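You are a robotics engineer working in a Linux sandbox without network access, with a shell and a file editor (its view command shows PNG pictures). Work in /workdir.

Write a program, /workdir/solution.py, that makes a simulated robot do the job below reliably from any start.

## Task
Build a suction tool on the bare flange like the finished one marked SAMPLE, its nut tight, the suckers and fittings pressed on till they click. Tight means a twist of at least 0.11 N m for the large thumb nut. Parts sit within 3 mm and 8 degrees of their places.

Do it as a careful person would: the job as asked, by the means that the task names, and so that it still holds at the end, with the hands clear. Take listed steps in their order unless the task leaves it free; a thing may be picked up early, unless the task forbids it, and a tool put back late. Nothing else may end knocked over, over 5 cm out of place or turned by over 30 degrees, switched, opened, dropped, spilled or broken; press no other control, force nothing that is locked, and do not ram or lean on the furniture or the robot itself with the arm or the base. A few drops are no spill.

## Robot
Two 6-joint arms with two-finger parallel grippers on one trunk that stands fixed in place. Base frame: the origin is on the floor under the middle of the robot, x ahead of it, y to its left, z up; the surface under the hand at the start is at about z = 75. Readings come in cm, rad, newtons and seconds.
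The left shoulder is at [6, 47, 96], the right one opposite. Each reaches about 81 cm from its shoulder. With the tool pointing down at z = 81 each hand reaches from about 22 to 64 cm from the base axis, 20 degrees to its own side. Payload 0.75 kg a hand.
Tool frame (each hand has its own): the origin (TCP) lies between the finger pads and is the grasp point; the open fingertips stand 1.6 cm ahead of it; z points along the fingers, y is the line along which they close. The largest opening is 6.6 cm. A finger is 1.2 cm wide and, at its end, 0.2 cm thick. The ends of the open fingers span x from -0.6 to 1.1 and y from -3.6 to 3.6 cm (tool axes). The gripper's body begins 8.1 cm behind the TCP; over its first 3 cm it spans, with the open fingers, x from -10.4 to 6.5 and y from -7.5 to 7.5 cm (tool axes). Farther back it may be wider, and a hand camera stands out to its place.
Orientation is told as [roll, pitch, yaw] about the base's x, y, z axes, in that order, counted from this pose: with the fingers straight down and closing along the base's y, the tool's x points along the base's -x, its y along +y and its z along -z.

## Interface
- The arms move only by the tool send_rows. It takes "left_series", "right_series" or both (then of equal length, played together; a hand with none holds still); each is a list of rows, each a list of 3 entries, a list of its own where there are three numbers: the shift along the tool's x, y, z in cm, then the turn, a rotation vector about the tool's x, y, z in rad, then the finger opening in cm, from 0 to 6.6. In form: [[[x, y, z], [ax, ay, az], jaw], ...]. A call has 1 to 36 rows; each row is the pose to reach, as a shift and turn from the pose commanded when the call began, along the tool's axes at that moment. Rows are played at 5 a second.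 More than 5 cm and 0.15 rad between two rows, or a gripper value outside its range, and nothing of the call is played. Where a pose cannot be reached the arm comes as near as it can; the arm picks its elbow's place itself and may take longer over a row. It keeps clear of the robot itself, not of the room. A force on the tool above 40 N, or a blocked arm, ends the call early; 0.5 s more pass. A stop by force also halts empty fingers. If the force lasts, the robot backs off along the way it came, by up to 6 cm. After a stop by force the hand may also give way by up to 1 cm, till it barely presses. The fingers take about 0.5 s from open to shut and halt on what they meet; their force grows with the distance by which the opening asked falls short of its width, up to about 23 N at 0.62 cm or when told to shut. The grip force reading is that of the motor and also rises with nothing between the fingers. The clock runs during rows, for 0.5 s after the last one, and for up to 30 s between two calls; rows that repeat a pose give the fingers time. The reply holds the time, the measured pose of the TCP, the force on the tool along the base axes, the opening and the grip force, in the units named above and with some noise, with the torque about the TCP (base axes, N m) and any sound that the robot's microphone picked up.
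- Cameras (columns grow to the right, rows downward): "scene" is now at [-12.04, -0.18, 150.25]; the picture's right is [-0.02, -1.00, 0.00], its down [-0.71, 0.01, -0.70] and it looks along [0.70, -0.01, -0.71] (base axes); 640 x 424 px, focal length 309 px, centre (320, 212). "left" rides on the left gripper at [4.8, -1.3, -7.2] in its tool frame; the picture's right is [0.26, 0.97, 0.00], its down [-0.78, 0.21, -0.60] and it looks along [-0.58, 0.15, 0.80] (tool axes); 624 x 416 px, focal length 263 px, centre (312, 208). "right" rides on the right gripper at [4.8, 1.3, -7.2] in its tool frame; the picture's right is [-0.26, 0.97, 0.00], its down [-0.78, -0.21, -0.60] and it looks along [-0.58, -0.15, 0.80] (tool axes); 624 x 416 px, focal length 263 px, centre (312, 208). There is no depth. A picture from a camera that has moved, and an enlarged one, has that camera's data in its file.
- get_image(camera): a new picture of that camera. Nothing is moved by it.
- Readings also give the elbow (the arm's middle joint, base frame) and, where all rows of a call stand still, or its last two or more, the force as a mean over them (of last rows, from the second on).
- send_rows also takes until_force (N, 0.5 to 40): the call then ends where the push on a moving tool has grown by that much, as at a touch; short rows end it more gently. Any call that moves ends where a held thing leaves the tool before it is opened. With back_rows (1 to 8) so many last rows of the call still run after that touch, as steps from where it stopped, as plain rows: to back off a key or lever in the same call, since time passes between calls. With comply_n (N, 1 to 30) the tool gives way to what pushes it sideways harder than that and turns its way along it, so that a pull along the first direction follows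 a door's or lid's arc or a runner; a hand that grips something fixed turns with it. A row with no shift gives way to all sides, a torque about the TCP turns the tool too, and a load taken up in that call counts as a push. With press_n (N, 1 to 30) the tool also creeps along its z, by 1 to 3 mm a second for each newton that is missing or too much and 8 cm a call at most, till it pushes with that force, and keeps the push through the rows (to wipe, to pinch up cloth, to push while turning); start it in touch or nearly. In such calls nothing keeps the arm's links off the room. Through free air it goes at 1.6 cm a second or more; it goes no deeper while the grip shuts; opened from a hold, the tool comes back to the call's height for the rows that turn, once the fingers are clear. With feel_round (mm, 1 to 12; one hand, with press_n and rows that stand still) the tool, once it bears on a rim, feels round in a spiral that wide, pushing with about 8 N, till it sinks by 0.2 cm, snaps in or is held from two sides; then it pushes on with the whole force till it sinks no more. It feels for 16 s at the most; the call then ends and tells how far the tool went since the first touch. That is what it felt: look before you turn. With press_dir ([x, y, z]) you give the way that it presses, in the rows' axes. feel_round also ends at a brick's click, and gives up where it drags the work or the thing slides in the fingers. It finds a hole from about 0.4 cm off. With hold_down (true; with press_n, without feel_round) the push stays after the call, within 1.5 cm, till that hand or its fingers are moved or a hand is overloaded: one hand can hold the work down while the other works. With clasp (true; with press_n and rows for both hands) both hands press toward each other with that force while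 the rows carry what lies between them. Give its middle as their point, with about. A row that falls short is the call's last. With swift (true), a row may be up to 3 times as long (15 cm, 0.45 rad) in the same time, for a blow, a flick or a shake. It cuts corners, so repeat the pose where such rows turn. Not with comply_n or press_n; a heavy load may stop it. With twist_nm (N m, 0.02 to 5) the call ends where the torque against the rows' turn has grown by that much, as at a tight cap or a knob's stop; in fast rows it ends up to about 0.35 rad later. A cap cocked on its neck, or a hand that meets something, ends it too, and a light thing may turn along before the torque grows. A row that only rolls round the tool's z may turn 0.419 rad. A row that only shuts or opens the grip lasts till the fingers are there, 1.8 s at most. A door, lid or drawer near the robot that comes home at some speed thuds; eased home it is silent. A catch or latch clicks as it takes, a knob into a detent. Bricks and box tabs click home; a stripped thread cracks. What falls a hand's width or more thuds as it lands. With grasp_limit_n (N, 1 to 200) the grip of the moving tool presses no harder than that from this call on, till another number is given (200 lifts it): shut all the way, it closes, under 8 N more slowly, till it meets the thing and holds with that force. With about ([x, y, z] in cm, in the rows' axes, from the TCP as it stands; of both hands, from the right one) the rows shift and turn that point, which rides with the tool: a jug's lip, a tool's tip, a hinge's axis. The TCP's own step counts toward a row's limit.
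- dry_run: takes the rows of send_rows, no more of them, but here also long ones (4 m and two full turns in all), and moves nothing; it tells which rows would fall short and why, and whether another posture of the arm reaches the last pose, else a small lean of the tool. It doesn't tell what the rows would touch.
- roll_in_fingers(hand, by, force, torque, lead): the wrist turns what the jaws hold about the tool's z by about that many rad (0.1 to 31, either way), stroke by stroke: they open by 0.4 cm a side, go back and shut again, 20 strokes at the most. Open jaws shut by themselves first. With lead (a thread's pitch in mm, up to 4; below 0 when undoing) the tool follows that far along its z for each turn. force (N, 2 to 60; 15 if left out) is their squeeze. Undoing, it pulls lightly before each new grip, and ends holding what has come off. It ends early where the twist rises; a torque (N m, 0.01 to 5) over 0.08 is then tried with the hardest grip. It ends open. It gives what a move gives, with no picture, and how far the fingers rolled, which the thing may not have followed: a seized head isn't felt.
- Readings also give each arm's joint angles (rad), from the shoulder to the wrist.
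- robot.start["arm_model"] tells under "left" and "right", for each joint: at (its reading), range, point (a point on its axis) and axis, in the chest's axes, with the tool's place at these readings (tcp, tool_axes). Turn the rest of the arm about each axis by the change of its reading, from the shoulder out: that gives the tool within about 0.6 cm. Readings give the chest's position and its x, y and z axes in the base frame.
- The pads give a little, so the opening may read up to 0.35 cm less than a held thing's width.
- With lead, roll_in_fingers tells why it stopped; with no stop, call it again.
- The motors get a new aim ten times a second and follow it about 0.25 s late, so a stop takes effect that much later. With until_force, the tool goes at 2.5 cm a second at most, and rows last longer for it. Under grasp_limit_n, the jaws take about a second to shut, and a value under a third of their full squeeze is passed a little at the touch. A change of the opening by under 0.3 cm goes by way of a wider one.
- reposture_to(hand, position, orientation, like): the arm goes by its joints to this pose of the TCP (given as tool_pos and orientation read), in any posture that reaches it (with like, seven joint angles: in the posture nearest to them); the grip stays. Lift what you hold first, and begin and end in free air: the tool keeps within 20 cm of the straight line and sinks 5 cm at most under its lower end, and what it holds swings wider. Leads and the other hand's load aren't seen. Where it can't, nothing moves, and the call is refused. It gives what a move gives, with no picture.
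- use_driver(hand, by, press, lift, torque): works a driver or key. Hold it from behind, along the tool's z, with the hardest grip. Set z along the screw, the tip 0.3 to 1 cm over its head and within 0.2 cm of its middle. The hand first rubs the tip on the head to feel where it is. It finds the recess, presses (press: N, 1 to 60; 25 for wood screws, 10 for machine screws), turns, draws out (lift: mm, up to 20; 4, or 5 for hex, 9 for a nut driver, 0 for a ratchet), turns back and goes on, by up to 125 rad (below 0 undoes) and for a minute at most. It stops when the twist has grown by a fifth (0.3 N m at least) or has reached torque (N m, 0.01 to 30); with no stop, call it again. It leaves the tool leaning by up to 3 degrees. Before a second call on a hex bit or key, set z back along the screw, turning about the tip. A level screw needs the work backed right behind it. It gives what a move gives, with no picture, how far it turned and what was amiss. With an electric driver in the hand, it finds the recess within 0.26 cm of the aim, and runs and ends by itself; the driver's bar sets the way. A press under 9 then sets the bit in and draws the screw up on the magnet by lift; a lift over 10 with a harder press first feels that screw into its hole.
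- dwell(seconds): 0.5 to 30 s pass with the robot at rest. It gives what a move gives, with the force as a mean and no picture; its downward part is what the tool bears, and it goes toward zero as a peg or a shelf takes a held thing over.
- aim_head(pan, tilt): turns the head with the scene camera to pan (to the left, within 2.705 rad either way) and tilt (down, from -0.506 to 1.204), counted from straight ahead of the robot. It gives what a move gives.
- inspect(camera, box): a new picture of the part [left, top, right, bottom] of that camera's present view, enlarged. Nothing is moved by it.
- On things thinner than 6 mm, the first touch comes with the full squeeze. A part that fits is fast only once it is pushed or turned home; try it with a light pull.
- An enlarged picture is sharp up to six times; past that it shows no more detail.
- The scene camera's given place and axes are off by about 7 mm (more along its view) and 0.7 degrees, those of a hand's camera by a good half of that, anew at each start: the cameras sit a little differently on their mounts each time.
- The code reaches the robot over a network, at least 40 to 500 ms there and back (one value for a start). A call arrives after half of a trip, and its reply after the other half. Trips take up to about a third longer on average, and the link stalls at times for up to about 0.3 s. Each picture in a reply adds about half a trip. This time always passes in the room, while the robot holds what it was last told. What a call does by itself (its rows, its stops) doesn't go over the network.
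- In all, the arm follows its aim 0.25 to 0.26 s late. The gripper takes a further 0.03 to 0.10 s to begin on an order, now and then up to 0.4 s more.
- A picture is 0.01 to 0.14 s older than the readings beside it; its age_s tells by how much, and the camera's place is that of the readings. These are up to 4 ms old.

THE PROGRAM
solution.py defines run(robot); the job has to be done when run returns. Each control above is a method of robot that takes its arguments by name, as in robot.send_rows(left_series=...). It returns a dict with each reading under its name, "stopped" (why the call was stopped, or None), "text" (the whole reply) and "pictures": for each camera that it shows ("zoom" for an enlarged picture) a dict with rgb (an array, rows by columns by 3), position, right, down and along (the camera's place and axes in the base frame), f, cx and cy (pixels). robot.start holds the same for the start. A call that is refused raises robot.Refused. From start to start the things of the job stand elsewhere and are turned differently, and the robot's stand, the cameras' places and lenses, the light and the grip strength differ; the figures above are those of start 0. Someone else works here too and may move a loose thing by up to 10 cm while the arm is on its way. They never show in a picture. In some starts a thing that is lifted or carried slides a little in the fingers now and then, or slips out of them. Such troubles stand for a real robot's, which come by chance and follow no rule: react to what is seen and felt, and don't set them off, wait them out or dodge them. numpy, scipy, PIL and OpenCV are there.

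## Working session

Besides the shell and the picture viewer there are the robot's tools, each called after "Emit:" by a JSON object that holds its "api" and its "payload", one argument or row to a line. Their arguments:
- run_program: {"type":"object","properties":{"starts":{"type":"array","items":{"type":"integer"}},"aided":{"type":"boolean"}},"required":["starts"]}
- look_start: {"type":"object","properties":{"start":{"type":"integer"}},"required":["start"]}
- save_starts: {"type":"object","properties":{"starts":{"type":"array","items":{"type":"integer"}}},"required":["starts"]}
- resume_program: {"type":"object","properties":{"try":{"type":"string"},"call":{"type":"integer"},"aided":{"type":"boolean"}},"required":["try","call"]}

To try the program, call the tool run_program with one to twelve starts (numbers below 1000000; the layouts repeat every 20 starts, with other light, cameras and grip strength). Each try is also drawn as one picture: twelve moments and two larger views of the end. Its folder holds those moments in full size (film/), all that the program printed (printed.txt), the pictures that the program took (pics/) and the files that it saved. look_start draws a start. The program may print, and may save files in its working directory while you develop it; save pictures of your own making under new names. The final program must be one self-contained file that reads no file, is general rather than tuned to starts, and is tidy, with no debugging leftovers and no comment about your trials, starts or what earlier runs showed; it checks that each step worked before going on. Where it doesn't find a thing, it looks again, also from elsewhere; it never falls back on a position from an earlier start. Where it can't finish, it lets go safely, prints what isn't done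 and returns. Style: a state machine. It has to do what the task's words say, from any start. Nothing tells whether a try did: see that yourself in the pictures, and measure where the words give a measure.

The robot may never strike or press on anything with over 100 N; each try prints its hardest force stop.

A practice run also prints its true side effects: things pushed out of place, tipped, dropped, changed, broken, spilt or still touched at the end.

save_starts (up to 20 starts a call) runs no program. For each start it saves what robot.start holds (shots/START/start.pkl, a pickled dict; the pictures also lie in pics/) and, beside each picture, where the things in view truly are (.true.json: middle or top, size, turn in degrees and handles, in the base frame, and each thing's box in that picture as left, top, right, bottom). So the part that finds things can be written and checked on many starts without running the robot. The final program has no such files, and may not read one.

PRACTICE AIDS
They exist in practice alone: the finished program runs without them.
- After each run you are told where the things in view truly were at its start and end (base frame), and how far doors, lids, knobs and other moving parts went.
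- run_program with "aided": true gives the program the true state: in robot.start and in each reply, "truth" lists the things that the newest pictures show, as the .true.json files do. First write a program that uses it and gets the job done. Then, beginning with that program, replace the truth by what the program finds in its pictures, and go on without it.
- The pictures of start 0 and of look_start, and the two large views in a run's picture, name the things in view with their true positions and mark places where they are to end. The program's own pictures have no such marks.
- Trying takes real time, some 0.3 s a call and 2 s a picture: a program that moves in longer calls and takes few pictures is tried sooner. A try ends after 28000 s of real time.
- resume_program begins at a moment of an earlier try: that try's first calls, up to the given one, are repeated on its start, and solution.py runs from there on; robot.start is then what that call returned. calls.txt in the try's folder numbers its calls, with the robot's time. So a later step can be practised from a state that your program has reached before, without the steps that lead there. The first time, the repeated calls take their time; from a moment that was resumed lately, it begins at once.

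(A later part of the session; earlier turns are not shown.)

```bash
cd /workdir && cat src/g_job*
```

```text
# ---------------------------------------------------------------- the job

SEEN = 0.4            # the share of its edges that a thing has to show
SEATED_SPREAD = (0.1, 0.1, 0.15, 0.03, 0.03, 1e-4)
TIGHT = 0.11          # the least twist on the nut, in N m
BUMP = 22             # the force, in N, that ends a move through what should be free air
PATIENCE = 120        # how many states one step may take


class State(Enum):
    SURVEY = auto()
    SEARCH = auto()
    CALIBRATE = auto()
    PLAN = auto()
    PICK = auto()
    PUT_DOWN = auto()
    TIP_BACK = auto()
    SEAT = auto()
    CHECK = auto()
    TIGHTEN = auto()
    INSPECT = auto()
    RECOVER = auto()
    FINISH = auto()
    END = auto()


class Job:
    """The state machine. Each state is the method of that name, and gives the next state."""

    def __init__(self, robot):
        self.robot = robot
        self.hands = [Hand(robot, side) for side in ("left", "right")]
        self.hand = self.hands[0]  # the one at work
        self.bench = Bench()
        self.transfer = None
        self.holding = False
        self.picked_at = None
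        self.setbacks = 0  # since the last pick

    def run(self, state=State.SURVEY):
        spent = Counter()
        while state is not State.END:
            stage = len(self.bench.done) + self.bench.tight
            spent[stage] += 1
            if spent[stage] > PATIENCE:
                state = State.FINISH
            try:
                state = getattr(self, state.name.lower())()
            except (Setback, self.robot.Refused) as trouble:
                print(f"{state.name}: {trouble}")
                self.setbacks += 1
                spent[stage] += 5
                state = State.RECOVER

    # states

    def survey(self):
        for hand in self.hands:
            self.withdraw(hand)
        self.robot.aim_head(pan=0, tilt=0.95)
        whole = Picture(self.robot.get_image(camera="scene")["pictures"]["scene"])
        boxes = [zoom_box(whole, lifted(rectangle(15, 18) + [x, y], BENCH), 1) for x in (30, 55) for y in (30, 0, -30)]
        survey = Survey([Picture(self.robot.inspect(camera="scene", box=box)["pictures"]["zoom"]) for box in boxes])
        self.bench.flange = None
        if not self.holding:
            self.bench.sample, self.bench.loose = None, []
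        self.bench.take_stock(survey)
        if not self.holding:
            self.bench.clutter = Relief(heights=survey.clutter())
        return State.PLAN

    def search(self):
        """Looks with the hands' cameras for what the head camera has missed."""
        for hand in self.hands:
            self.take_turn(hand)
            side = np.sign(hand.shoulder[1])
            for x, y, heading in ((30, 8, -0.3), (44, 14, -0.4), (36, 26, 0.3), (46, 16, -2.6)):
                self.travel(hand, pose([x, side * y, 96], tool_axes(side * heading, -0.1)), OPEN)
                self.bench.take_stock(Survey([hand.look()]))
                if not self.bench.missing:
                    return State.PLAN
        raise Setback(f"the {self.bench.missing.name} is nowhere to be seen")

    def calibrate(self):
        hand = self.take_turn(next(hand for hand in self.hands if not hand.calibrated))
        flange = Thing(FLANGE, self.bench.flange.shape, self.bench.flange.frame)
        outward, sightings, mounts = hand.toward(flange.position), [], []
        for turn, lean, height, back in ((0, 0, 15, 3), (0.9, 0, 12, 0), (0, 0.45, 12, 10), (-0.9, 0, 12, 0), (0, 0, 11.5, 2)):
            place = flange.position + height * UP - back * level(outward + turn) - 2 * level(outward)
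            self.travel(hand, pose(place, tool_axes(outward + turn, lean)), OPEN, rest=2)
            if len(mounts) < 2:
                mounts.append(calibrate_camera(hand))
                hand.mount = max(mounts, key=lambda mount: mount[0])[1]
            picture = hand.look(flange.corners, 1 if sightings else 2)
            found = fit([picture], flange.shape, flange.frame, [1.2, 1.2, 0.6, 0.05, 0.05, 0.07],
                        pose(flange.position + 2 * UP))
            if found.share < SEEN:
                raise Setback("the flange is not where it was seen")
            sightings.append((hand.joints, hand.reading, inv(picture.frame) @ found.frame))
            hand.zero, offset, flange.frame = calibrate_joints(hand, sightings, flange.frame)
        hand.mount, hand.calibrated = offset @ hand.mount, True
        hand.shift_origin(self.bench.flange.position * [1, 1, 0] - flange.position * [1, 1, 0])
        return State.PLAN

    def plan(self):
        bench = self.bench
        if bench.missing:
            return State.SEARCH
        if not all(hand.calibrated for hand in self.hands):
            return State.CALIBRATE
        if NUT_ON in bench.done and not bench.tight:
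            return State.TIGHTEN
        if not bench.next_steps:
            return State.INSPECT
        fallen = [thing for thing in bench.loose if not thing.kind.round and tilt(thing.frame) > 1]
        if self.holding:
            transfer = self.plan_for_held()
        elif fallen:
            transfer = Planner(bench, self.hands, fallen[0]).to_tip_back()
        else:
            transfer = self.plan_work_place() or self.plan_step()
        if not np.isfinite(transfer.cost):
            raise Setback(f"no hand can move the {transfer.thing.kind.name}")
        self.transfer = transfer
        if not self.holding:
            return State.TIP_BACK if fallen else State.PICK
        return State.SEAT if transfer.step else State.PUT_DOWN

    def pick(self):
        transfer, thing = self.transfer, self.transfer.thing
        hand = self.take_turn(transfer.hand)
        thing.frame = transfer.start
        self.travel(hand, shifted(thing.frame @ transfer.grasp, 5 * UP), thing.kind.width + PICK_SPARE)
        self.sight(thing, 0.7)
        hand.move(shifted(thing.frame @ transfer.grasp, 2.2 * UP), stride=1.5, until_force=BUMP)
        self.sight(thing, 0.15)
        goal = shifted(thing.frame @ transfer.grasp, hand.SETTLE * UP)
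        hand.move(shifted(goal, 0.6 * UP), stride=0.8, until_force=BUMP)
        hand.move(goal, stride=0.4)
        hand.line_up(apply(goal, FINGERTIP), goal, 0.15)
        held = inv(hand.frame) @ thing.frame
        transfer.grasp = inv(shifted(held, apply(held, thing.kind.grip * UP) * [0, -1, 0]))
        hand.grip(thing.kind)
        self.holding, self.picked_at, self.setbacks = True, thing.frame, 0
        hand.rise(1.8, stride=0.6)
        self.sight_held()
        return State.PLAN

    def put_down(self):
        self.travel(self.hand, self.goal(1.5))
        with suppress(Setback):
            self.sight_held()
        self.hand.move(self.goal(0.7), stride=1)
        self.hand.move(self.goal(-0.45), stride=0.25, push=0)
        if self.height > 0.6:
            raise Setback(f"something lies under the {self.transfer.thing.kind.name}")
        self.release()
        self.sight(self.transfer.thing, 0.3)
        return State.PLAN

    def tip_back(self):
        transfer, thing = self.transfer, self.transfer.thing
        hand, planned = self.take_turn(transfer.hand), thing.frame
        self.travel(hand, shifted(transfer.start @ transfer.grasp, 4 * UP), OPEN)
        self.sight(thing, 0.7)
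        start, end = (thing.frame @ inv(planned) @ frame @ transfer.grasp for frame in (transfer.start, transfer.end))
        hand.set_jaw(0.2)
        hand.move(shifted(start, 2 * UP), start, stride=0.5, until_force=BUMP)
        hand.move(end, stride=0.4, until_force=BUMP)
        hand.rise(3)
        return State.SURVEY

    def seat(self):
        step = self.transfer.step
        self.travel(self.hand, self.goal(step.gates[0] + 2.5))
        self.sight_seat(0.6)
        for gate in step.gates:
            if not any(self.enter(gate) for _ in range(4)):
                raise Setback(f"the {step.kind.name} does not find its way on")
        if not self.push_home():
            raise Setback(f"the {step.kind.name} does not go home")
        self.release()
        return State.CHECK

    def check(self):
        """Sees where on the flange the last part has come to rest."""
        step, thing = self.transfer.step, self.transfer.thing
        self.bench.loose.remove(thing)
        if "snap" not in self.hand.heard:
            frames = (self.find_on_flange(step) for _ in self.views_of_flange())
            thing.frame = next((frame for frame in frames if frame is not None), None)
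            if thing.frame is None:
                return State.SURVEY
            if step.clicks or not step.is_seated(inv(self.bench.flange.frame) @ thing.frame):
                self.bench.loose.append(thing)
                return State.PLAN
        self.bench.done.append(step)
        self.bench.rebuild()
        return State.PLAN

    def tighten(self):
        hand, flange = self.take_turn(self.nearest_hand()), self.bench.flange
        opening = NUT.width + 2

        def over_stud(height):
            axes = tool_axes(hand.toward(flange.position) + hand.ROLL)
            return tool_at(apply(flange.frame, height * UP), axes, FINGERTIP * [0.45, 0, 1])

        self.travel(hand, over_stud(STUD_TOP + 3), opening)
        self.sight(flange, 0.6)
        hand.move(over_stud(STUD_TOP + 1), stride=1)
        friction, margin = hand.wrist_friction(), 0.05
        for _ in range(16):
            hand.roll_to(-hand.ROLL)
            self.sight(flange, 0.25)
            height = self.nut_height()
            goal = over_stud(height + 0.55)
            hand.move(goal, stride=0.4)
            hand.line_up(apply(goal, FINGERTIP), goal, 0.12)
            hand.grip(NUT)
            seated = self.run_nut_down(height - NUT_HOME[2, 3], friction)
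            twist = self.nip_nut(friction, TIGHT + margin) if seated else 0.0
            hand.let_go(opening)
            if twist > TIGHT + margin:
                hand.rise(3.5, push=0)
                self.bench.tight = True
                self.bench.rebuild()
                self.sight(flange, 0.6)
                return State.PLAN
            if twist > TIGHT:
                margin *= 0.75
        raise Setback("the nut does not get tight")

    def inspect(self):
        """Looks the finished tool over, and takes up again any step whose part isn't there."""
        self.take_turn(self.nearest_hand())
        unseen = [step for step in self.bench.done if step.clicks]
        for _ in self.views_of_flange():
            picture = self.sight(self.bench.flange, 0.4)
            unseen = [step for step in unseen if self.fit_on_flange(picture, step, SEATED_SPREAD).share < SEEN]
            if not unseen:
                return State.FINISH
        self.bench.done = [step for step in self.bench.done if step not in unseen]
        raise Setback(f"the {unseen[0].name} is not to be seen")

    def recover(self):
        hand, lost = self.hand, self.holding and not self.hand.holds(self.transfer.thing.kind)
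        if lost:
            self.holding = False
        if not self.holding and hand.jaw == 0:
            hand.let_go(hand.opening + RELEASE_SPARE)
        hand.rise(2, stride=0.5)
        if self.holding and self.transfer.thing is self.bench.flange:
            return State.PLAN
        return State.CHECK if lost and self.transfer.step else State.SURVEY

    def finish(self):
        for _ in range(3):
            with suppress(Setback, self.robot.Refused):
                if self.holding:
                    self.transfer = self.plan_put_down()
                    self.put_down()
                for hand in self.hands:
                    self.withdraw(hand)
        left = [step.name for step in STEPS if step not in self.bench.done] + ["nut tightened"] * (not self.bench.tight)
        print("Not done: " + ", ".join(left) if left else "The suction tool is built.")
        return State.END

    # planning

    def nearest_hand(self):
        return min(self.hands, key=lambda hand: norm(self.bench.flange.position - hand.shoulder))

    def plan_work_place(self):
        """The next transfer that readies the work place, if one is needed."""
        bench = self.bench
        hemmed = [thing for thing in bench.parts(bench.next_steps[0].kind) if norm(thing.position - bench.flange.position) < 10
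                  and Planner(bench, self.hands, thing).at_start.min() > 1.5 * Planner.DETOUR]
        if bench.tight and not hemmed:
            return None
        place, blockers = bench.work_place(self.hands, hemmed)
        if blockers:
            keep_free = self.bench.flange.frame if place is None else place
            return Planner(self.bench, self.hands, blockers[0]).to_free_spot(self.hands, keep_free)
        return None if place is None else Planner(self.bench, self.hands, self.bench.flange).to_frame(place)

    def plan_step(self):
        """Pairs the next parts with their seats and begins with the hardest pair."""
        steps, flange = self.bench.next_steps, self.bench.flange.frame
        planners = [Planner(self.bench, self.hands, thing) for thing in self.bench.parts(steps[0].kind)]
        transfers = [[planner.to_seat(step, flange) for step in steps] for planner in planners]
        costs = np.array([[min(transfer.cost, 30) for transfer in row] for row in transfers])
        row, column = max(zip(*linear_sum_assignment(costs)), key=lambda pair: costs[pair])
        options = [transfers[row][column]]
        if options[0].cost > 1.5 * Planner.DETOUR:
            options.append(planners[row].to_free_spot(self.hands, flange))
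        return min(options, key=lambda transfer: transfer.cost)

    def plan_for_held(self):
        """Goes on with the grasp as it has turned out; after trouble, puts the thing down for a new grasp."""
        transfer, flange = self.transfer, self.bench.flange.frame
        planner = Planner(self.bench, self.hands, transfer.thing, transfer)
        onward = planner.to_seat(transfer.step, flange) if transfer.step else planner.to_frame(transfer.end)
        return onward if np.isfinite(onward.cost) and self.setbacks < (2 if transfer.step else 1) else self.plan_put_down()

    def plan_put_down(self):
        """Takes the held thing to a free spot, or else back to where it came from."""
        planner = Planner(self.bench, self.hands, self.transfer.thing, self.transfer)
        if self.bench.flange not in (None, planner.thing):
            transfer = planner.to_free_spot(self.hands, self.bench.flange.frame)
            if np.isfinite(transfer.cost):
                return transfer
        return planner.to_frame(self.picked_at)

    # moving

    def travel(self, hand, goal, opening=None, rest=1):
        """Takes the hand and its load over everything on the way, and as far down to the goal as is clear."""
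        load = self.transfer.thing if self.holding and hand is self.transfer.hand else None
        points = gripper_points(max(hand.opening, opening or 0))
        if load:
            points = np.vstack([points, apply(inv(self.transfer.grasp), np.vstack(load.shape.points))])
        elif opening:
            hand.jaw = opening
        way = np.array([hand.frame] + hand.path(hand.frame, hand.within_reach(goal), 2.0))
        overlaps = [relief.overlap(apply_each(way, points)) for relief in (self.bench.relief(load), self.bench.clutter)]
        clear = way[:, 2, 3] + np.maximum(*overlaps)[:, -1] + 1.8
        hand.move(*(shifted(frame, max(height - frame[2, 3], 0) * UP)
                    for frame, height in ((way[0], clear.max()), (goal, clear.max()), (goal, clear[-1]))), rest=rest)

    def withdraw(self, hand):
        side = np.sign(hand.shoulder[1])
        if self.holding and hand is self.transfer.hand:
            self.travel(hand, pose([36, 24 * side, BENCH + 8], tool_axes(0)))
            self.transfer.thing.frame = self.held_frame
        elif norm(hand.frame[:3, 3] - [30, 42 * side, 104]) > 4:
            self.travel(hand, pose([30, 42 * side, 104], tool_axes(0)), rest=0)

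    def take_turn(self, hand):
        self.withdraw(next(other for other in self.hands if other is not hand))
        self.hand = hand
        return hand

    @property
    def held_frame(self):
        return self.transfer.hand.frame @ inv(self.transfer.grasp)

    @property
    def height(self):
        """How far the held thing is above the end of its transfer."""
        return self.held_frame[2, 3] - self.transfer.end[2, 3]

    def goal(self, height):
        return shifted(self.transfer.end @ self.transfer.grasp, height * UP)

    def enter(self, gate):
        """Lines the held part up over a hole or a pin and eases it on."""
        hand = self.hand
        hand.move(self.goal(gate + 0.5), stride=1)
        self.sight_seat(0.12)
        hand.line_up(self.transfer.end[:3, 3] + gate * UP, self.goal(gate), 0.09)
        hand.rise(gate - 0.45 - self.height, stride=0.25, push=0)
        for push, radius in ((1.5, 0.2), (2.5, 0.35), (3.5, 0.5)):
            if self.height > gate - 0.25:
                hand.rise(-0.05, push=push)
            if self.height > gate - 0.25:
                self.wiggle(radius)
        if self.height < gate - 0.2:
            self.sight_seat(0.15)
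        return self.height < gate - 0.2

    def wiggle(self, radius):
        turn = 0 if self.transfer.thing.kind.round else 0.15 * radius
        self.hand.wiggle(self.held_frame[:3, 3], self.transfer.end[:3, 3], radius, turn)

    def push_home(self):
        hand, step = self.hand, self.transfer.step
        for push in (3, 7, 11, 15, 20) if step.clicks else (0, 2, 4, 7):
            if "snap" not in hand.heard:
                hand.rise(-self.height - 0.1, stride=0.3, push=push)
            if "snap" in hand.heard:
                return True
            self.sight_seat(0.15)
            if self.height > 0.12:
                self.wiggle(0.2)
            elif not step.clicks:
                return True
            elif push == 11:
                self.grip_higher()
        return "snap" in hand.heard

    def grip_higher(self):
        """Takes a part that stands in its seat anew, so that the fingertips cannot bear on the work."""
        hand, thing = self.hand, self.transfer.thing
        thing.frame = self.held_frame
        hand.let_go(thing.kind.width + 0.6)
        hand.rise(0.3)
        hand.grip(thing.kind)
        self.transfer.grasp = inv(thing.frame) @ hand.frame

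    def release(self):
        thing = self.transfer.thing
        thing.frame = self.held_frame
        self.hand.let_go(thing.kind.width + RELEASE_SPARE)
        self.holding = False
        self.hand.rise(3, stride=0.8)

    def run_nut_down(self, gap, friction):
        """One stroke, which feels for the seat when the gap is small. True if the twist has begun to rise."""
        hand, near = self.hand, gap < 2.5 * PITCH
        hand.relax(push=5)
        while hand.rolled < hand.ROLL - 0.1:
            hand.roll_to(min(hand.rolled + 0.35, hand.ROLL) if near else hand.ROLL)
            if near and hand.twist - friction > 0.8 * TIGHT and hand.mean_twist() - friction > 0.85 * TIGHT:
                return True
        return False

    def nip_nut(self, friction, enough):
        """Turns on in small steps, pressing the flange to the bench. Gives the greatest twist on the nut."""
        hand, twists = self.hand, [0.0, 0.0]
        hand.relax(push=8)
        while len(twists) < 9 and max(twists[:-1]) < enough and hand.rolled < hand.ROLL + 0.1:
            hand.roll_to(hand.rolled + 0.11)
            twists.append(hand.mean_twist() - friction)
        return max(twists)

    # looking

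    def sight(self, thing, spread):
        """Measures a thing on the bench anew, whose place is known to within spread."""
        picture = self.hand.look(thing.corners, 0.3 + 2.5 * spread)
        if self.holding:
            self.transfer.thing.frame = self.held_frame
        picture.blockers += [body for body in self.bench.bodies(thing) if norm(body[1][:3, 3] - thing.position) < 14]
        standing = thing.kind.round and abs(thing.frame[2, 2]) > 0.9
        turn = 1e-4 if standing else 0.4 * spread if thing.kind.round else 0.02 + 0.1 * spread
        rise, lean = (0.15, 0.01) if thing is self.bench.flange else (0.06, 0.004)
        for shift, turn in ((spread, turn), (0.8, 4 * turn)):
            found = fit([picture], thing.shape, thing.frame, [shift, shift, rise, lean, lean, turn])
            if found.share > SEEN and norm(found.frame[:3, 3] - thing.position) < 2.5:
                thing.frame = found.frame
                return picture
        raise Setback(f"the {thing.kind.name} is not where it was seen")

    def sight_held(self):
        """Measures how the thing sits in the fingers."""
        thing, hand = self.transfer.thing, self.hand
        if not hand.holds(thing.kind):
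            raise Setback(f"the {thing.kind.name} is no longer in the fingers")
        thing.frame = self.held_frame
        picture = hand.look(thing.corners, 0.8)
        spread = np.array([0.15, 0.08, 0.15, 0.03, 0.06, 1e-4 if thing.kind.round else 0.03])
        pivot, fits = pose(apply(hand.frame, FINGERTIP - 0.4 * UP), thing.frame[:3, :3]), []
        for scale in (1, 4):
            fits.append(fit([picture], thing.shape, self.held_frame, scale * spread, pivot))
            found = max(fits, key=lambda one: one.share)
            if found.share > 0.65:
                break
        if found.share < SEEN:
            raise Setback(f"the {thing.kind.name} cannot be made out in the fingers")
        self.transfer.grasp = inv(found.frame) @ hand.frame

    def sight_seat(self, spread):
        """Measures both the held part and its seat."""
        transfer, step, flange = self.transfer, self.transfer.step, self.bench.flange
        self.sight_held()
        picture = self.sight(flange, spread)
        seat = flange.frame @ step.seat
        if step.carrier:
            carrier = self.fit_on_flange(picture, step.carrier, [0.04, 0.04, 0.04, 0.01, 0.01, 0.03])
            if carrier.share > SEEN:
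                seat = carrier.frame @ inv(step.carrier.seat) @ step.seat
        transfer.end = min(seat @ step.kind.symmetries, key=lambda end: abs(spin(inv(end) @ transfer.end)))

    def fit_on_flange(self, picture, step, spread, height=0.0):
        flange = self.bench.flange
        others = assembly([other for other in self.bench.done if other is not step], self.bench.tight)
        picture.blockers.append((others, flange.frame))
        found = fit([picture], step.kind.shape, shifted(flange.frame @ step.seat, height * UP), spread)
        picture.blockers.pop()
        return found

    def views_of_flange(self):
        """Takes the hand from one view of the flange to the next."""
        place = self.bench.flange.position
        if norm((self.hand.frame[:3, 3] - place)[:2]) < 8:
            yield
        for turn in (0.8, -0.8):
            heading = self.hand.toward(place) + turn
            self.travel(self.hand, pose(place + 13 * UP - 5 * level(heading), tool_axes(heading)), OPEN)
            yield

    def find_on_flange(self, step):
        """The pose of this step's part, if it is seen at its seat or on the way there."""
        picture = self.sight(self.bench.flange, 0.4)
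        spread = [0.1, 0.1, 0.25, 0.04, 0.04, 1e-4 if step.kind.round else 0.05]
        fits = [self.fit_on_flange(picture, step, spread, height) for height in (0, step.gates[-1])]
        found = max(fits, key=lambda one: one.share)
        return found.frame if found.share > SEEN else None

    def nut_height(self):
        flange = self.bench.flange
        picture = self.hand.look(apply(flange.frame @ NUT_ON.seat, NUT.shape.corners), 1.5)
        found = self.fit_on_flange(picture, NUT_ON, [0.02, 0.02, 0.35, 0.005, 0.005, 1e-4], -0.45)
        if found.share < SEEN:
            raise Setback("the nut cannot be made out on the stud")
        return np.clip((inv(flange.frame) @ found.frame)[2, 3], NUT_HOME[2, 3], NUT_ON.seat[2, 3])


def run(robot):
    Job(robot).run()
```

```bash
cd /workdir && cat src/a_* src/b_*
```

```text
"""Builds the suction tool on the bare flange.

The parts are found by colour in the head camera and measured by fitting the edges of their
shapes in the hand cameras. Each arm first calibrates itself on its own fingers and on the
flange. A state machine then fetches, seats and checks one part after the other.
Lengths are in cm, angles in rad, poses are 4 x 4 matrices.
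"""
from collections import Counter
from contextlib import suppress
from dataclasses import dataclass, replace
from enum import Enum, auto
from functools import cached_property, lru_cache

import cv2
import numpy as np
from scipy.optimize import least_squares, linear_sum_assignment
from scipy.spatial import ConvexHull
from scipy.spatial.transform import Rotation

BENCH = 75.0
UP = np.array([0.0, 0.0, 1.0])


# ---------------------------------------------------------------- geometry

def pose(position=(0, 0, 0), axes=None):
    out = np.eye(4)
    out[:3, 3] = position
    if axes is not None:
        out[:3, :3] = axes
    return out


def rot(vector):
    return cv2.Rodrigues(np.array(vector, float))[0]


def rotvec(axes):
    return Rotation.from_matrix(axes).as_rotvec()


def inv(frame):
    return pose(-frame[:3, :3].T @ frame[:3, 3], frame[:3, :3].T)


def apply(frame, points):
    return np.asarray(points, float) @ frame[:3, :3].T + frame[:3, 3]


def apply_each(frames, points):
    return points @ frames[:, :3, :3].transpose(0, 2, 1) + frames[:, None, :3, 3]


def norm(vectors):
    return np.linalg.norm(vectors, axis=-1)


def unit(vectors):
    return vectors / np.maximum(norm(vectors), 1e-12)[..., None]


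def wrap(angle):
    return (angle + np.pi) % (2 * np.pi) - np.pi


def bearing(vector):
    return np.arctan2(vector[1], vector[0])


def level(angle):
    """The horizontal unit vector with this bearing."""
    return np.array([np.cos(angle), np.sin(angle), 0.0])


def shifted(frame, by):
    return pose(frame[:3, 3] + by, frame[:3, :3])


def on_bench(position, yaw=0.0):
    return pose([position[0], position[1], BENCH], rot(yaw * UP))


def levelled(frame):
    return on_bench(frame[:3, 3], bearing(frame[:3, 0]))


def motion(six):
    """The pose for a shift and a rotation vector."""
    return pose(six[:3], rot(six[3:6]))


def between(start, end, stride, turn):
    """Even steps from one pose to another, none longer than stride and turn."""
    change = inv(start) @ end
    six = np.r_[change[:3, 3], rotvec(change[:3, :3])]
    count = int(max(norm(six[:3]) / stride, norm(six[3:]) / turn)) + 1
    return [start @ motion(six * (index + 1) / count) for index in range(count)]


def spin(frame):
    """How far a frame is turned about its z axis."""
    return np.arctan2(frame[1, 0] - frame[0, 1], frame[0, 0] + frame[1, 1])


def tilt(frame):
    return np.arccos(np.clip(frame[2, 2], -1, 1))


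def ramp(values, low, high):
    return np.clip((values - low) / (high - low), 0, 1)


def rectangle(half_x, half_y):
    return np.array([[half_x, half_y], [-half_x, half_y], [-half_x, -half_y], [half_x, -half_y]])


def polygon(radius, corners, at=(0, 0)):
    angles = np.arange(corners) * 2 * np.pi / corners
    return radius * np.c_[np.cos(angles), np.sin(angles)] + at


def grid(half_x, half_y, spacing):
    """Points all over a rectangle."""
    axes = [np.linspace(-half, half, int(2 * half / spacing) + 2) for half in (half_x, half_y)]
    return np.stack(np.meshgrid(*axes, 0), -1).reshape(-1, 3)


def lifted(outline, z):
    return np.c_[outline, np.full(len(outline), z)]


# ---------------------------------------------------------------- shapes

class Shape:
    """Sample points on the edges of a body, and the convex solids that it is made of."""

    def __init__(self):
        self.points, self.tangents, self.cones, self.solids = [], [], [], []

    def line(self, start, end, spacing=0.25):
        start, end = np.array(start, float), np.array(end, float)
        count = max(2, round(norm(end - start) / spacing))
        self.points.append(start + (np.arange(count)[:, None] + 0.5) / count * (end - start))
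        self.tangents.append(np.tile(unit(end - start), (count, 1)))
        return self

    def outline(self, corners, z, spacing=0.25):
        corners = lifted(corners, z)
        for start, end in zip(corners, np.roll(corners, -1, 0)):
            self.line(start, end, spacing)
        return self

    def circle(self, radius, z, at=(0, 0)):
        ring = polygon(1.0, round(10 + 35 * radius))
        self.points.append(lifted(radius * ring + at, z))
        self.tangents.append(lifted(ring[:, ::-1] * [-1, 1], 0))
        return self

    def solid(self, lower, z_lower, upper, z_upper):
        self.solids.append(np.vstack([lifted(lower, z_lower), lifted(upper, z_upper)]))
        return self

    def prism(self, corners, bottom, top, spacing=0.25):
        self.outline(corners, top, spacing).outline(corners, bottom, 2 * spacing)
        for corner in corners:
            self.line([*corner, bottom], [*corner, top], spacing)
        return self.solid(corners, bottom, corners, top)

    def lathe(self, profile, rims, at=(0, 0)):
        """A turned body with a profile of (radius, z); rims lists the corners that show as edges."""
        for index in rims:
            self.circle(*profile[index], at)
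        for (r0, z0), (r1, z1) in zip(profile, profile[1:]):
            if z1 > z0:
                self.cones.append((np.array(at, float), r0, z0, r1, z1))
                self.solid(polygon(r0, 20, at), z0, polygon(r1, 20, at), z1)
        return self

    def add(self, other, frame):
        """Takes in another shape that stands upright at this frame."""
        self.points += [apply(frame, points) for points in other.points]
        self.tangents += [tangents @ frame[:3, :3].T for tangents in other.tangents]
        self.solids += [apply(frame, corners) for corners in other.solids]
        self.cones += [(apply(frame, [*at, 0])[:2], r0, z0 + frame[2, 3], r1, z1 + frame[2, 3])
                       for at, r0, z0, r1, z1 in other.cones]
        return self

    def edges(self, eye):
        """Edge points and their tangents, with the turned bodies' outlines as seen from eye."""
        sides = Shape()
        for at, r0, z0, r1, z1 in self.cones:
            toward = eye[:2] - at
            cosine = (r0 + (r1 - r0) * (eye[2] - z0) / (z1 - z0)) / max(norm(toward), 1e-6)
            if abs(cosine) < 0.95:
                for sign in (1, -1):
                    out = level(bearing(toward) + sign * np.arccos(cosine))[:2]
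                    sides.line([*(at + r0 * out), z0], [*(at + r1 * out), z1], 0.15)
        return np.vstack(self.points + sides.points), np.vstack(self.tangents + sides.tangents)

    @cached_property
    def faces(self):
        return [np.unique(ConvexHull(corners).equations.round(6), axis=0) for corners in self.solids]

    @cached_property
    def corners(self):
        return np.vstack(self.solids)

    def hides(self, eye, points, margin=-0.005):
        """Which of the points lie behind the body, grown by margin."""
        hidden = np.zeros(len(points), bool)
        for faces in self.faces:
            rate = (points - eye) @ faces[:, :3].T
            rate[abs(rate) < 1e-9] = 1e-9
            crossing = (margin - faces[:, :3] @ eye - faces[:, 3]) / rate
            enters = np.where(rate < 0, crossing, 0).max(1)
            hidden |= enters < np.where(rate > 0, crossing, 1).min(1).clip(max=1)
        return hidden


PLATE = rectangle(5.2, 4.6)
PLATE_TOP, POST_TOP, STUD_TOP = 1.5, 5.86, 7.66
AIR_IN, VENT = (-3.6, -3.0), (3.6, -3.0)
PIN_SPAN = 5.6


def flange_shape():
    shape = Shape().outline(PLATE, PLATE_TOP - 0.01).outline(PLATE, 0.55, 0.8)
    shape.solid(PLATE, 0, PLATE, PLATE_TOP - 0.01).outline(PLATE, 0.01, 0.8)
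    for corner in PLATE:
        shape.line([*corner, 0], [*corner, PLATE_TOP])
    post, crown = rectangle(0.8, 0.55), rectangle(0.65, 0.4)
    shape.prism(post, PLATE_TOP, 5.7).outline(crown, POST_TOP).solid(post, 5.7, crown, POST_TOP)
    shape.lathe([(0.395, POST_TOP), (0.395, 7.42), (0.3, STUD_TOP)], [2])
    shape.circle(0.543, PLATE_TOP, AIR_IN).circle(0.386, PLATE_TOP, VENT)
    for screw in ((-4.0, 3.4), (4.0, 3.4)):
        shape.circle(0.387, 1.53, screw).circle(0.2, 1.55, screw)
    return shape


def cross_arm_shape(hole, shoulder):
    shape = Shape().prism(rectangle(6.8, 1.3), 0.01, 0.99).outline(rectangle(*hole), 1.0, 0.15)
    for at in ((-PIN_SPAN, 0), (PIN_SPAN, 0)):
        shape.prism(polygon(0.64, 6, at), 1.0, shoulder)
        shape.lathe([(0.3, shoulder), (0.3, shoulder + 0.68), (0.2, shoulder + 0.8)], [0, 1, 2], at)
    return shape


FINGERTIP = np.array([0.36, 0.0, 1.53])  # the middle between the fingers' ends, in the tool frame


@lru_cache(maxsize=64)
def finger_shape(opening):
    """Both fingers in the tool frame."""
    shape = Shape()
    for sign in (1, -1):
        def placed(points, sign=sign):
            return (np.array(points) + [0, opening / 2, 0]) * [1, sign, 1]

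        def slab(x_back, x_front, y_inner, y_outer, z):
            return [[x, y, z] for x in (x_back, x_front) for y in (y_inner, y_outer)]

        shape.line(*placed([[0.852, 0.427, 1.317], [1.67, 1.933, -2.5]]), 0.15)
        shape.line(*placed([[0.83, 0.01, 1.52], [-0.151, 0.01, 1.526]]), 0.07)
        shape.line(*placed([[-0.151, 0.01, 1.526], [-2.153, 0.568, -4.0]]), 0.2)
        waist = slab(-2.15, 1.9, 0.57, 2.75, -4.0)
        shape.solids.append(placed(slab(-0.15, 0.88, 0.0, 0.15, 1.53) + waist))
        shape.solids.append(placed(waist + slab(-2.5, 2.5, 0.7, 2.9, -5.2) + slab(-2.5, 2.5, 0.7, 2.9, -6.0)
                                   + slab(-2.5, 1.6, 0.9, 2.9, -8.1)))
    return shape


def gripper_points(opening):
    """Points on the outside of the whole gripper, in the tool frame."""
    def box(xs, ys, zs, spacing):
        axes = [np.linspace(low, high, int(np.ceil((high - low) / spacing)) + 1) for low, high in (xs, ys)]
        return np.stack(np.meshgrid(*axes, zs), -1).reshape(-1, 3)

    sections = np.array([[0, -0.15, 0.88, 0, 0.2], [5.5, -2.2, 2.6, 0.6, 2.7], [6.8, -2.6, 3.2, 0.7, 2.9]])
    finger = []
    for back in (0, 0.7, 1.4, 2.1, 3.0, 4.2, 5.5, 6.8):
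        x0, x1, y0, y1 = (np.interp(back, sections[:, 0], column) for column in sections.T[1:])
        finger.append(box((x0, x1), (opening / 2 + y0, opening / 2 + y1), [1.53 - back], 1.1 + 0.1 * back))
    finger = np.vstack(finger)
    rail, camera = box((-2.4, 2.4), (-7.5, 7.5), [-8.1], 1.7), box((3.0, 6.5), (-2.7, 2.7), [-6.9], 1.8)
    bracket = box((-11.5, -3.0), (-2.4, 2.4), [-10.6], 1.7)
    return np.vstack([finger, finger * [1, -1, 1], rail, camera, bracket])


def tool_axes(heading, lean=0.0):
    """The tool with its camera looking toward heading, and its fingers leaning that way."""
    return rot(heading * UP) @ rot([0, -lean, 0]) @ np.diag([-1.0, 1.0, -1.0])


def tool_at(point, axes, offset=FINGERTIP):
    """The tool pose that brings a point of the tool to a point of the room."""
    return pose(point - axes @ offset, axes)


ROBOT_DECK = Shape().solid(rectangle(17.8, 60), 78, rectangle(17.8, 60), 82.5)


# ---------------------------------------------------------------- the parts and the plan

@dataclass(eq=False)
class Kind:
    name: str
    shape: Shape
    colour: str
    face: tuple         # half length, half width and height of the face that shows this colour
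    width: float        # across the fingers
    grip: float         # the height of the point that the fingers hold
    depth: float        # how far behind the fingertips that point lies
    turns: int          # in how many ways round its axis it looks the same
    rests: tuple = ()   # the rotations from upright in which it lies still
    weight: float = 0.0

    @property
    def round(self):
        return self.turns > 2

    def resting(self, position, yaw=0.0, rest=(0, 0, 0)):
        frame = on_bench(position, yaw) @ pose(axes=rot(rest))
        return shifted(frame, (BENCH - apply(frame, self.shape.corners)[:, 2].min()) * UP)

    @cached_property
    def symmetries(self):
        return np.array([pose(axes=rot(UP * index * 2 * np.pi / self.turns)) for index in range(self.turns)])

    @cached_property
    def grasps(self):
        """The tool poses that hold it, in its own frame."""
        pad = FINGERTIP - self.depth * np.array([0.08, 0, 1])
        headings = np.arange(24) * np.pi / 12 if self.turns == 1 else [0]
        leans = np.pi / 24 * (np.arange(6) if self.turns == 1 else np.arange(-24, 24) if self.round else np.arange(-3, 5))
        alongs = (0, 2, -2, 4, -4) if self.turns == 2 else [0]
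        return np.array([tool_at(np.array([along, 0, self.grip]), tool_axes(heading, lean), pad)
                         for heading in headings for lean in leans for along in alongs])


ON_EDGE, ON_SIDE, ON_HEAD = (np.pi / 2, 0, 0), (0, np.pi / 2, 0), (0, np.pi, 0)
FLANGE = Kind("flange", flange_shape(), "grey", (5.2, 4.6, 1.5), 0.8, 6.85, 0.5, 1, weight=4.3)
HOSE_FITTING = Kind(
    "hose fitting",
    Shape().lathe([(0.485, 0), (0.485, 0.78), (0.9, 0.78), (0.9, 2.0), (0.716, 2.0), (0.716, 2.46)], [0, 2, 3, 5])
    .circle(0.378, 2.48), "orange", (0.6, 0.6, 2.4), 1.8, 1.7, 0.38, 24, (ON_SIDE, ON_HEAD))
SILENCER = Kind(
    "silencer",
    Shape().lathe([(0.339, 0), (0.339, 0.77), (0.72, 0.77), (0.685, 1.2), (0.685, 2.39), (0.484, 2.6)], [0, 4, 5]),
    "brass", (0.7, 0.7, 1.7), 1.4, 1.75, 0.4, 24, (ON_SIDE,))
COLLAR = Kind(
    "red collar", Shape().lathe([(1.5, 0.02), (1.5, 2.38)], [0, 1]).circle(1.088, 2.4).circle(1.088, 0),
    "red", (1.4, 1.4, 1.3), 3.0, 1.2, 0.4, 24, (ON_SIDE,))
BLACK_ARM = Kind(
    "black cross arm", cross_arm_shape((0.82, 0.57), 2.4),
    "black", (6.8, 1.3, 0.6), 2.6, 0.55, 0.3, 2, ((2.03, 0, 0), ON_EDGE))
WHITE_ARM = Kind(
    "white cross arm", cross_arm_shape((0.57, 0.82), 1.4),
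    "grey", (6.8, 1.3, 0.9), 2.6, 0.55, 0.3, 2, ((2.31, 0, 0), ON_EDGE))
NUT = Kind(
    "thumb nut",
    Shape().lathe([(0.72, 0.01), (0.72, 0.4), (1.19, 0.4), (1.19, 1.38)], [0, 3]).circle(0.45, 1.4).circle(0.45, 0),
    "grey", (1.1, 1.1, 1.3), 2.45, 0.9, 0.55, 24, (ON_HEAD, ON_SIDE))
SUCKER = Kind(
    "sucker", Shape().lathe([(0.85, 0), (0.85, 0.9), (1.2, 1.2), (0.85, 1.5), (1.35, 2.1)], [0, 2, 4]),
    "blue", (1.2, 1.2, 1.5), 2.45, 1.5, 0.9, 24, ((0, 1.29, 0), ON_HEAD))
FLANGE_WITH_NUT = replace(FLANGE, width=NUT.width, weight=5.5)


@dataclass(eq=False)
class Step:
    name: str
    kind: Kind
    seat: np.ndarray        # in the flange's frame
    gates: tuple            # the heights over the seat at which the part has to find a hole or a pin
    clicks: bool = False
    carrier: "Step" = None  # the part that bears the seat, where the flange itself doesn't

    def is_seated(self, frame):
        """Whether a part with this pose in the flange's frame sits at the seat."""
        miss = inv(self.seat) @ frame
        return norm(miss[:3, 3]) < 0.28 and tilt(miss) < 0.1 and (self.kind.round or abs(np.sin(spin(miss))) < 0.1)


BLACK_ON = Step("black cross arm on the post", BLACK_ARM, pose([0, 0, 3.9]), (3.76, 1.96))
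WHITE_ON = Step("white cross arm on the post", WHITE_ARM, pose([0, 0, 4.9], rot(UP * np.pi / 2)), (2.76, 0.96))
NUT_ON = Step("thumb nut on the stud", NUT, pose([0, 0, 6.8]), (0.86,))
STEPS = [
    Step("hose fitting in AIR IN", HOSE_FITTING, pose([*AIR_IN, 0.72]), (0.78,), True),
    Step("silencer in VENT", SILENCER, pose([*VENT, 0.72]), (0.78,), True),
    Step("red collar on the post", COLLAR, pose([0, 0, 1.5]), (4.36,)),
    BLACK_ON,
    WHITE_ON,
    NUT_ON,
    Step("first sucker on the black arm", SUCKER, pose([PIN_SPAN, 0, 6.3]), (0.8,), True, BLACK_ON),
    Step("second sucker on the black arm", SUCKER, pose([-PIN_SPAN, 0, 6.3]), (0.8,), True, BLACK_ON),
    Step("first sucker on the white arm", SUCKER, pose([0, PIN_SPAN, 6.3]), (0.8,), True, WHITE_ON),
    Step("second sucker on the white arm", SUCKER, pose([0, -PIN_SPAN, 6.3]), (0.8,), True, WHITE_ON),
]
NUT_HOME = pose([0, 0, 5.95])
PITCH = 0.125


def assembly(steps, tight=True):
    """The flange with the parts of these steps on it."""
    shape = Shape().add(FLANGE.shape, pose())
    for step in steps:
        shape.add(step.kind.shape, NUT_HOME if tight and step is NUT_ON else step.seat)
    return shape


SAMPLE = Shape().prism(rectangle(6.6, 6.0), 0, 3.4).add(assembly(STEPS), pose(3.4 * UP))
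SAMPLE_LABEL = np.array([0, -6.0, 1.7])


@dataclass(eq=False)
class Thing:
    kind: Kind
    shape: Shape
    frame: np.ndarray

    @property
    def position(self):
        return self.frame[:3, 3]

    @property
    def corners(self):
        return apply(self.frame, self.shape.corners)
```

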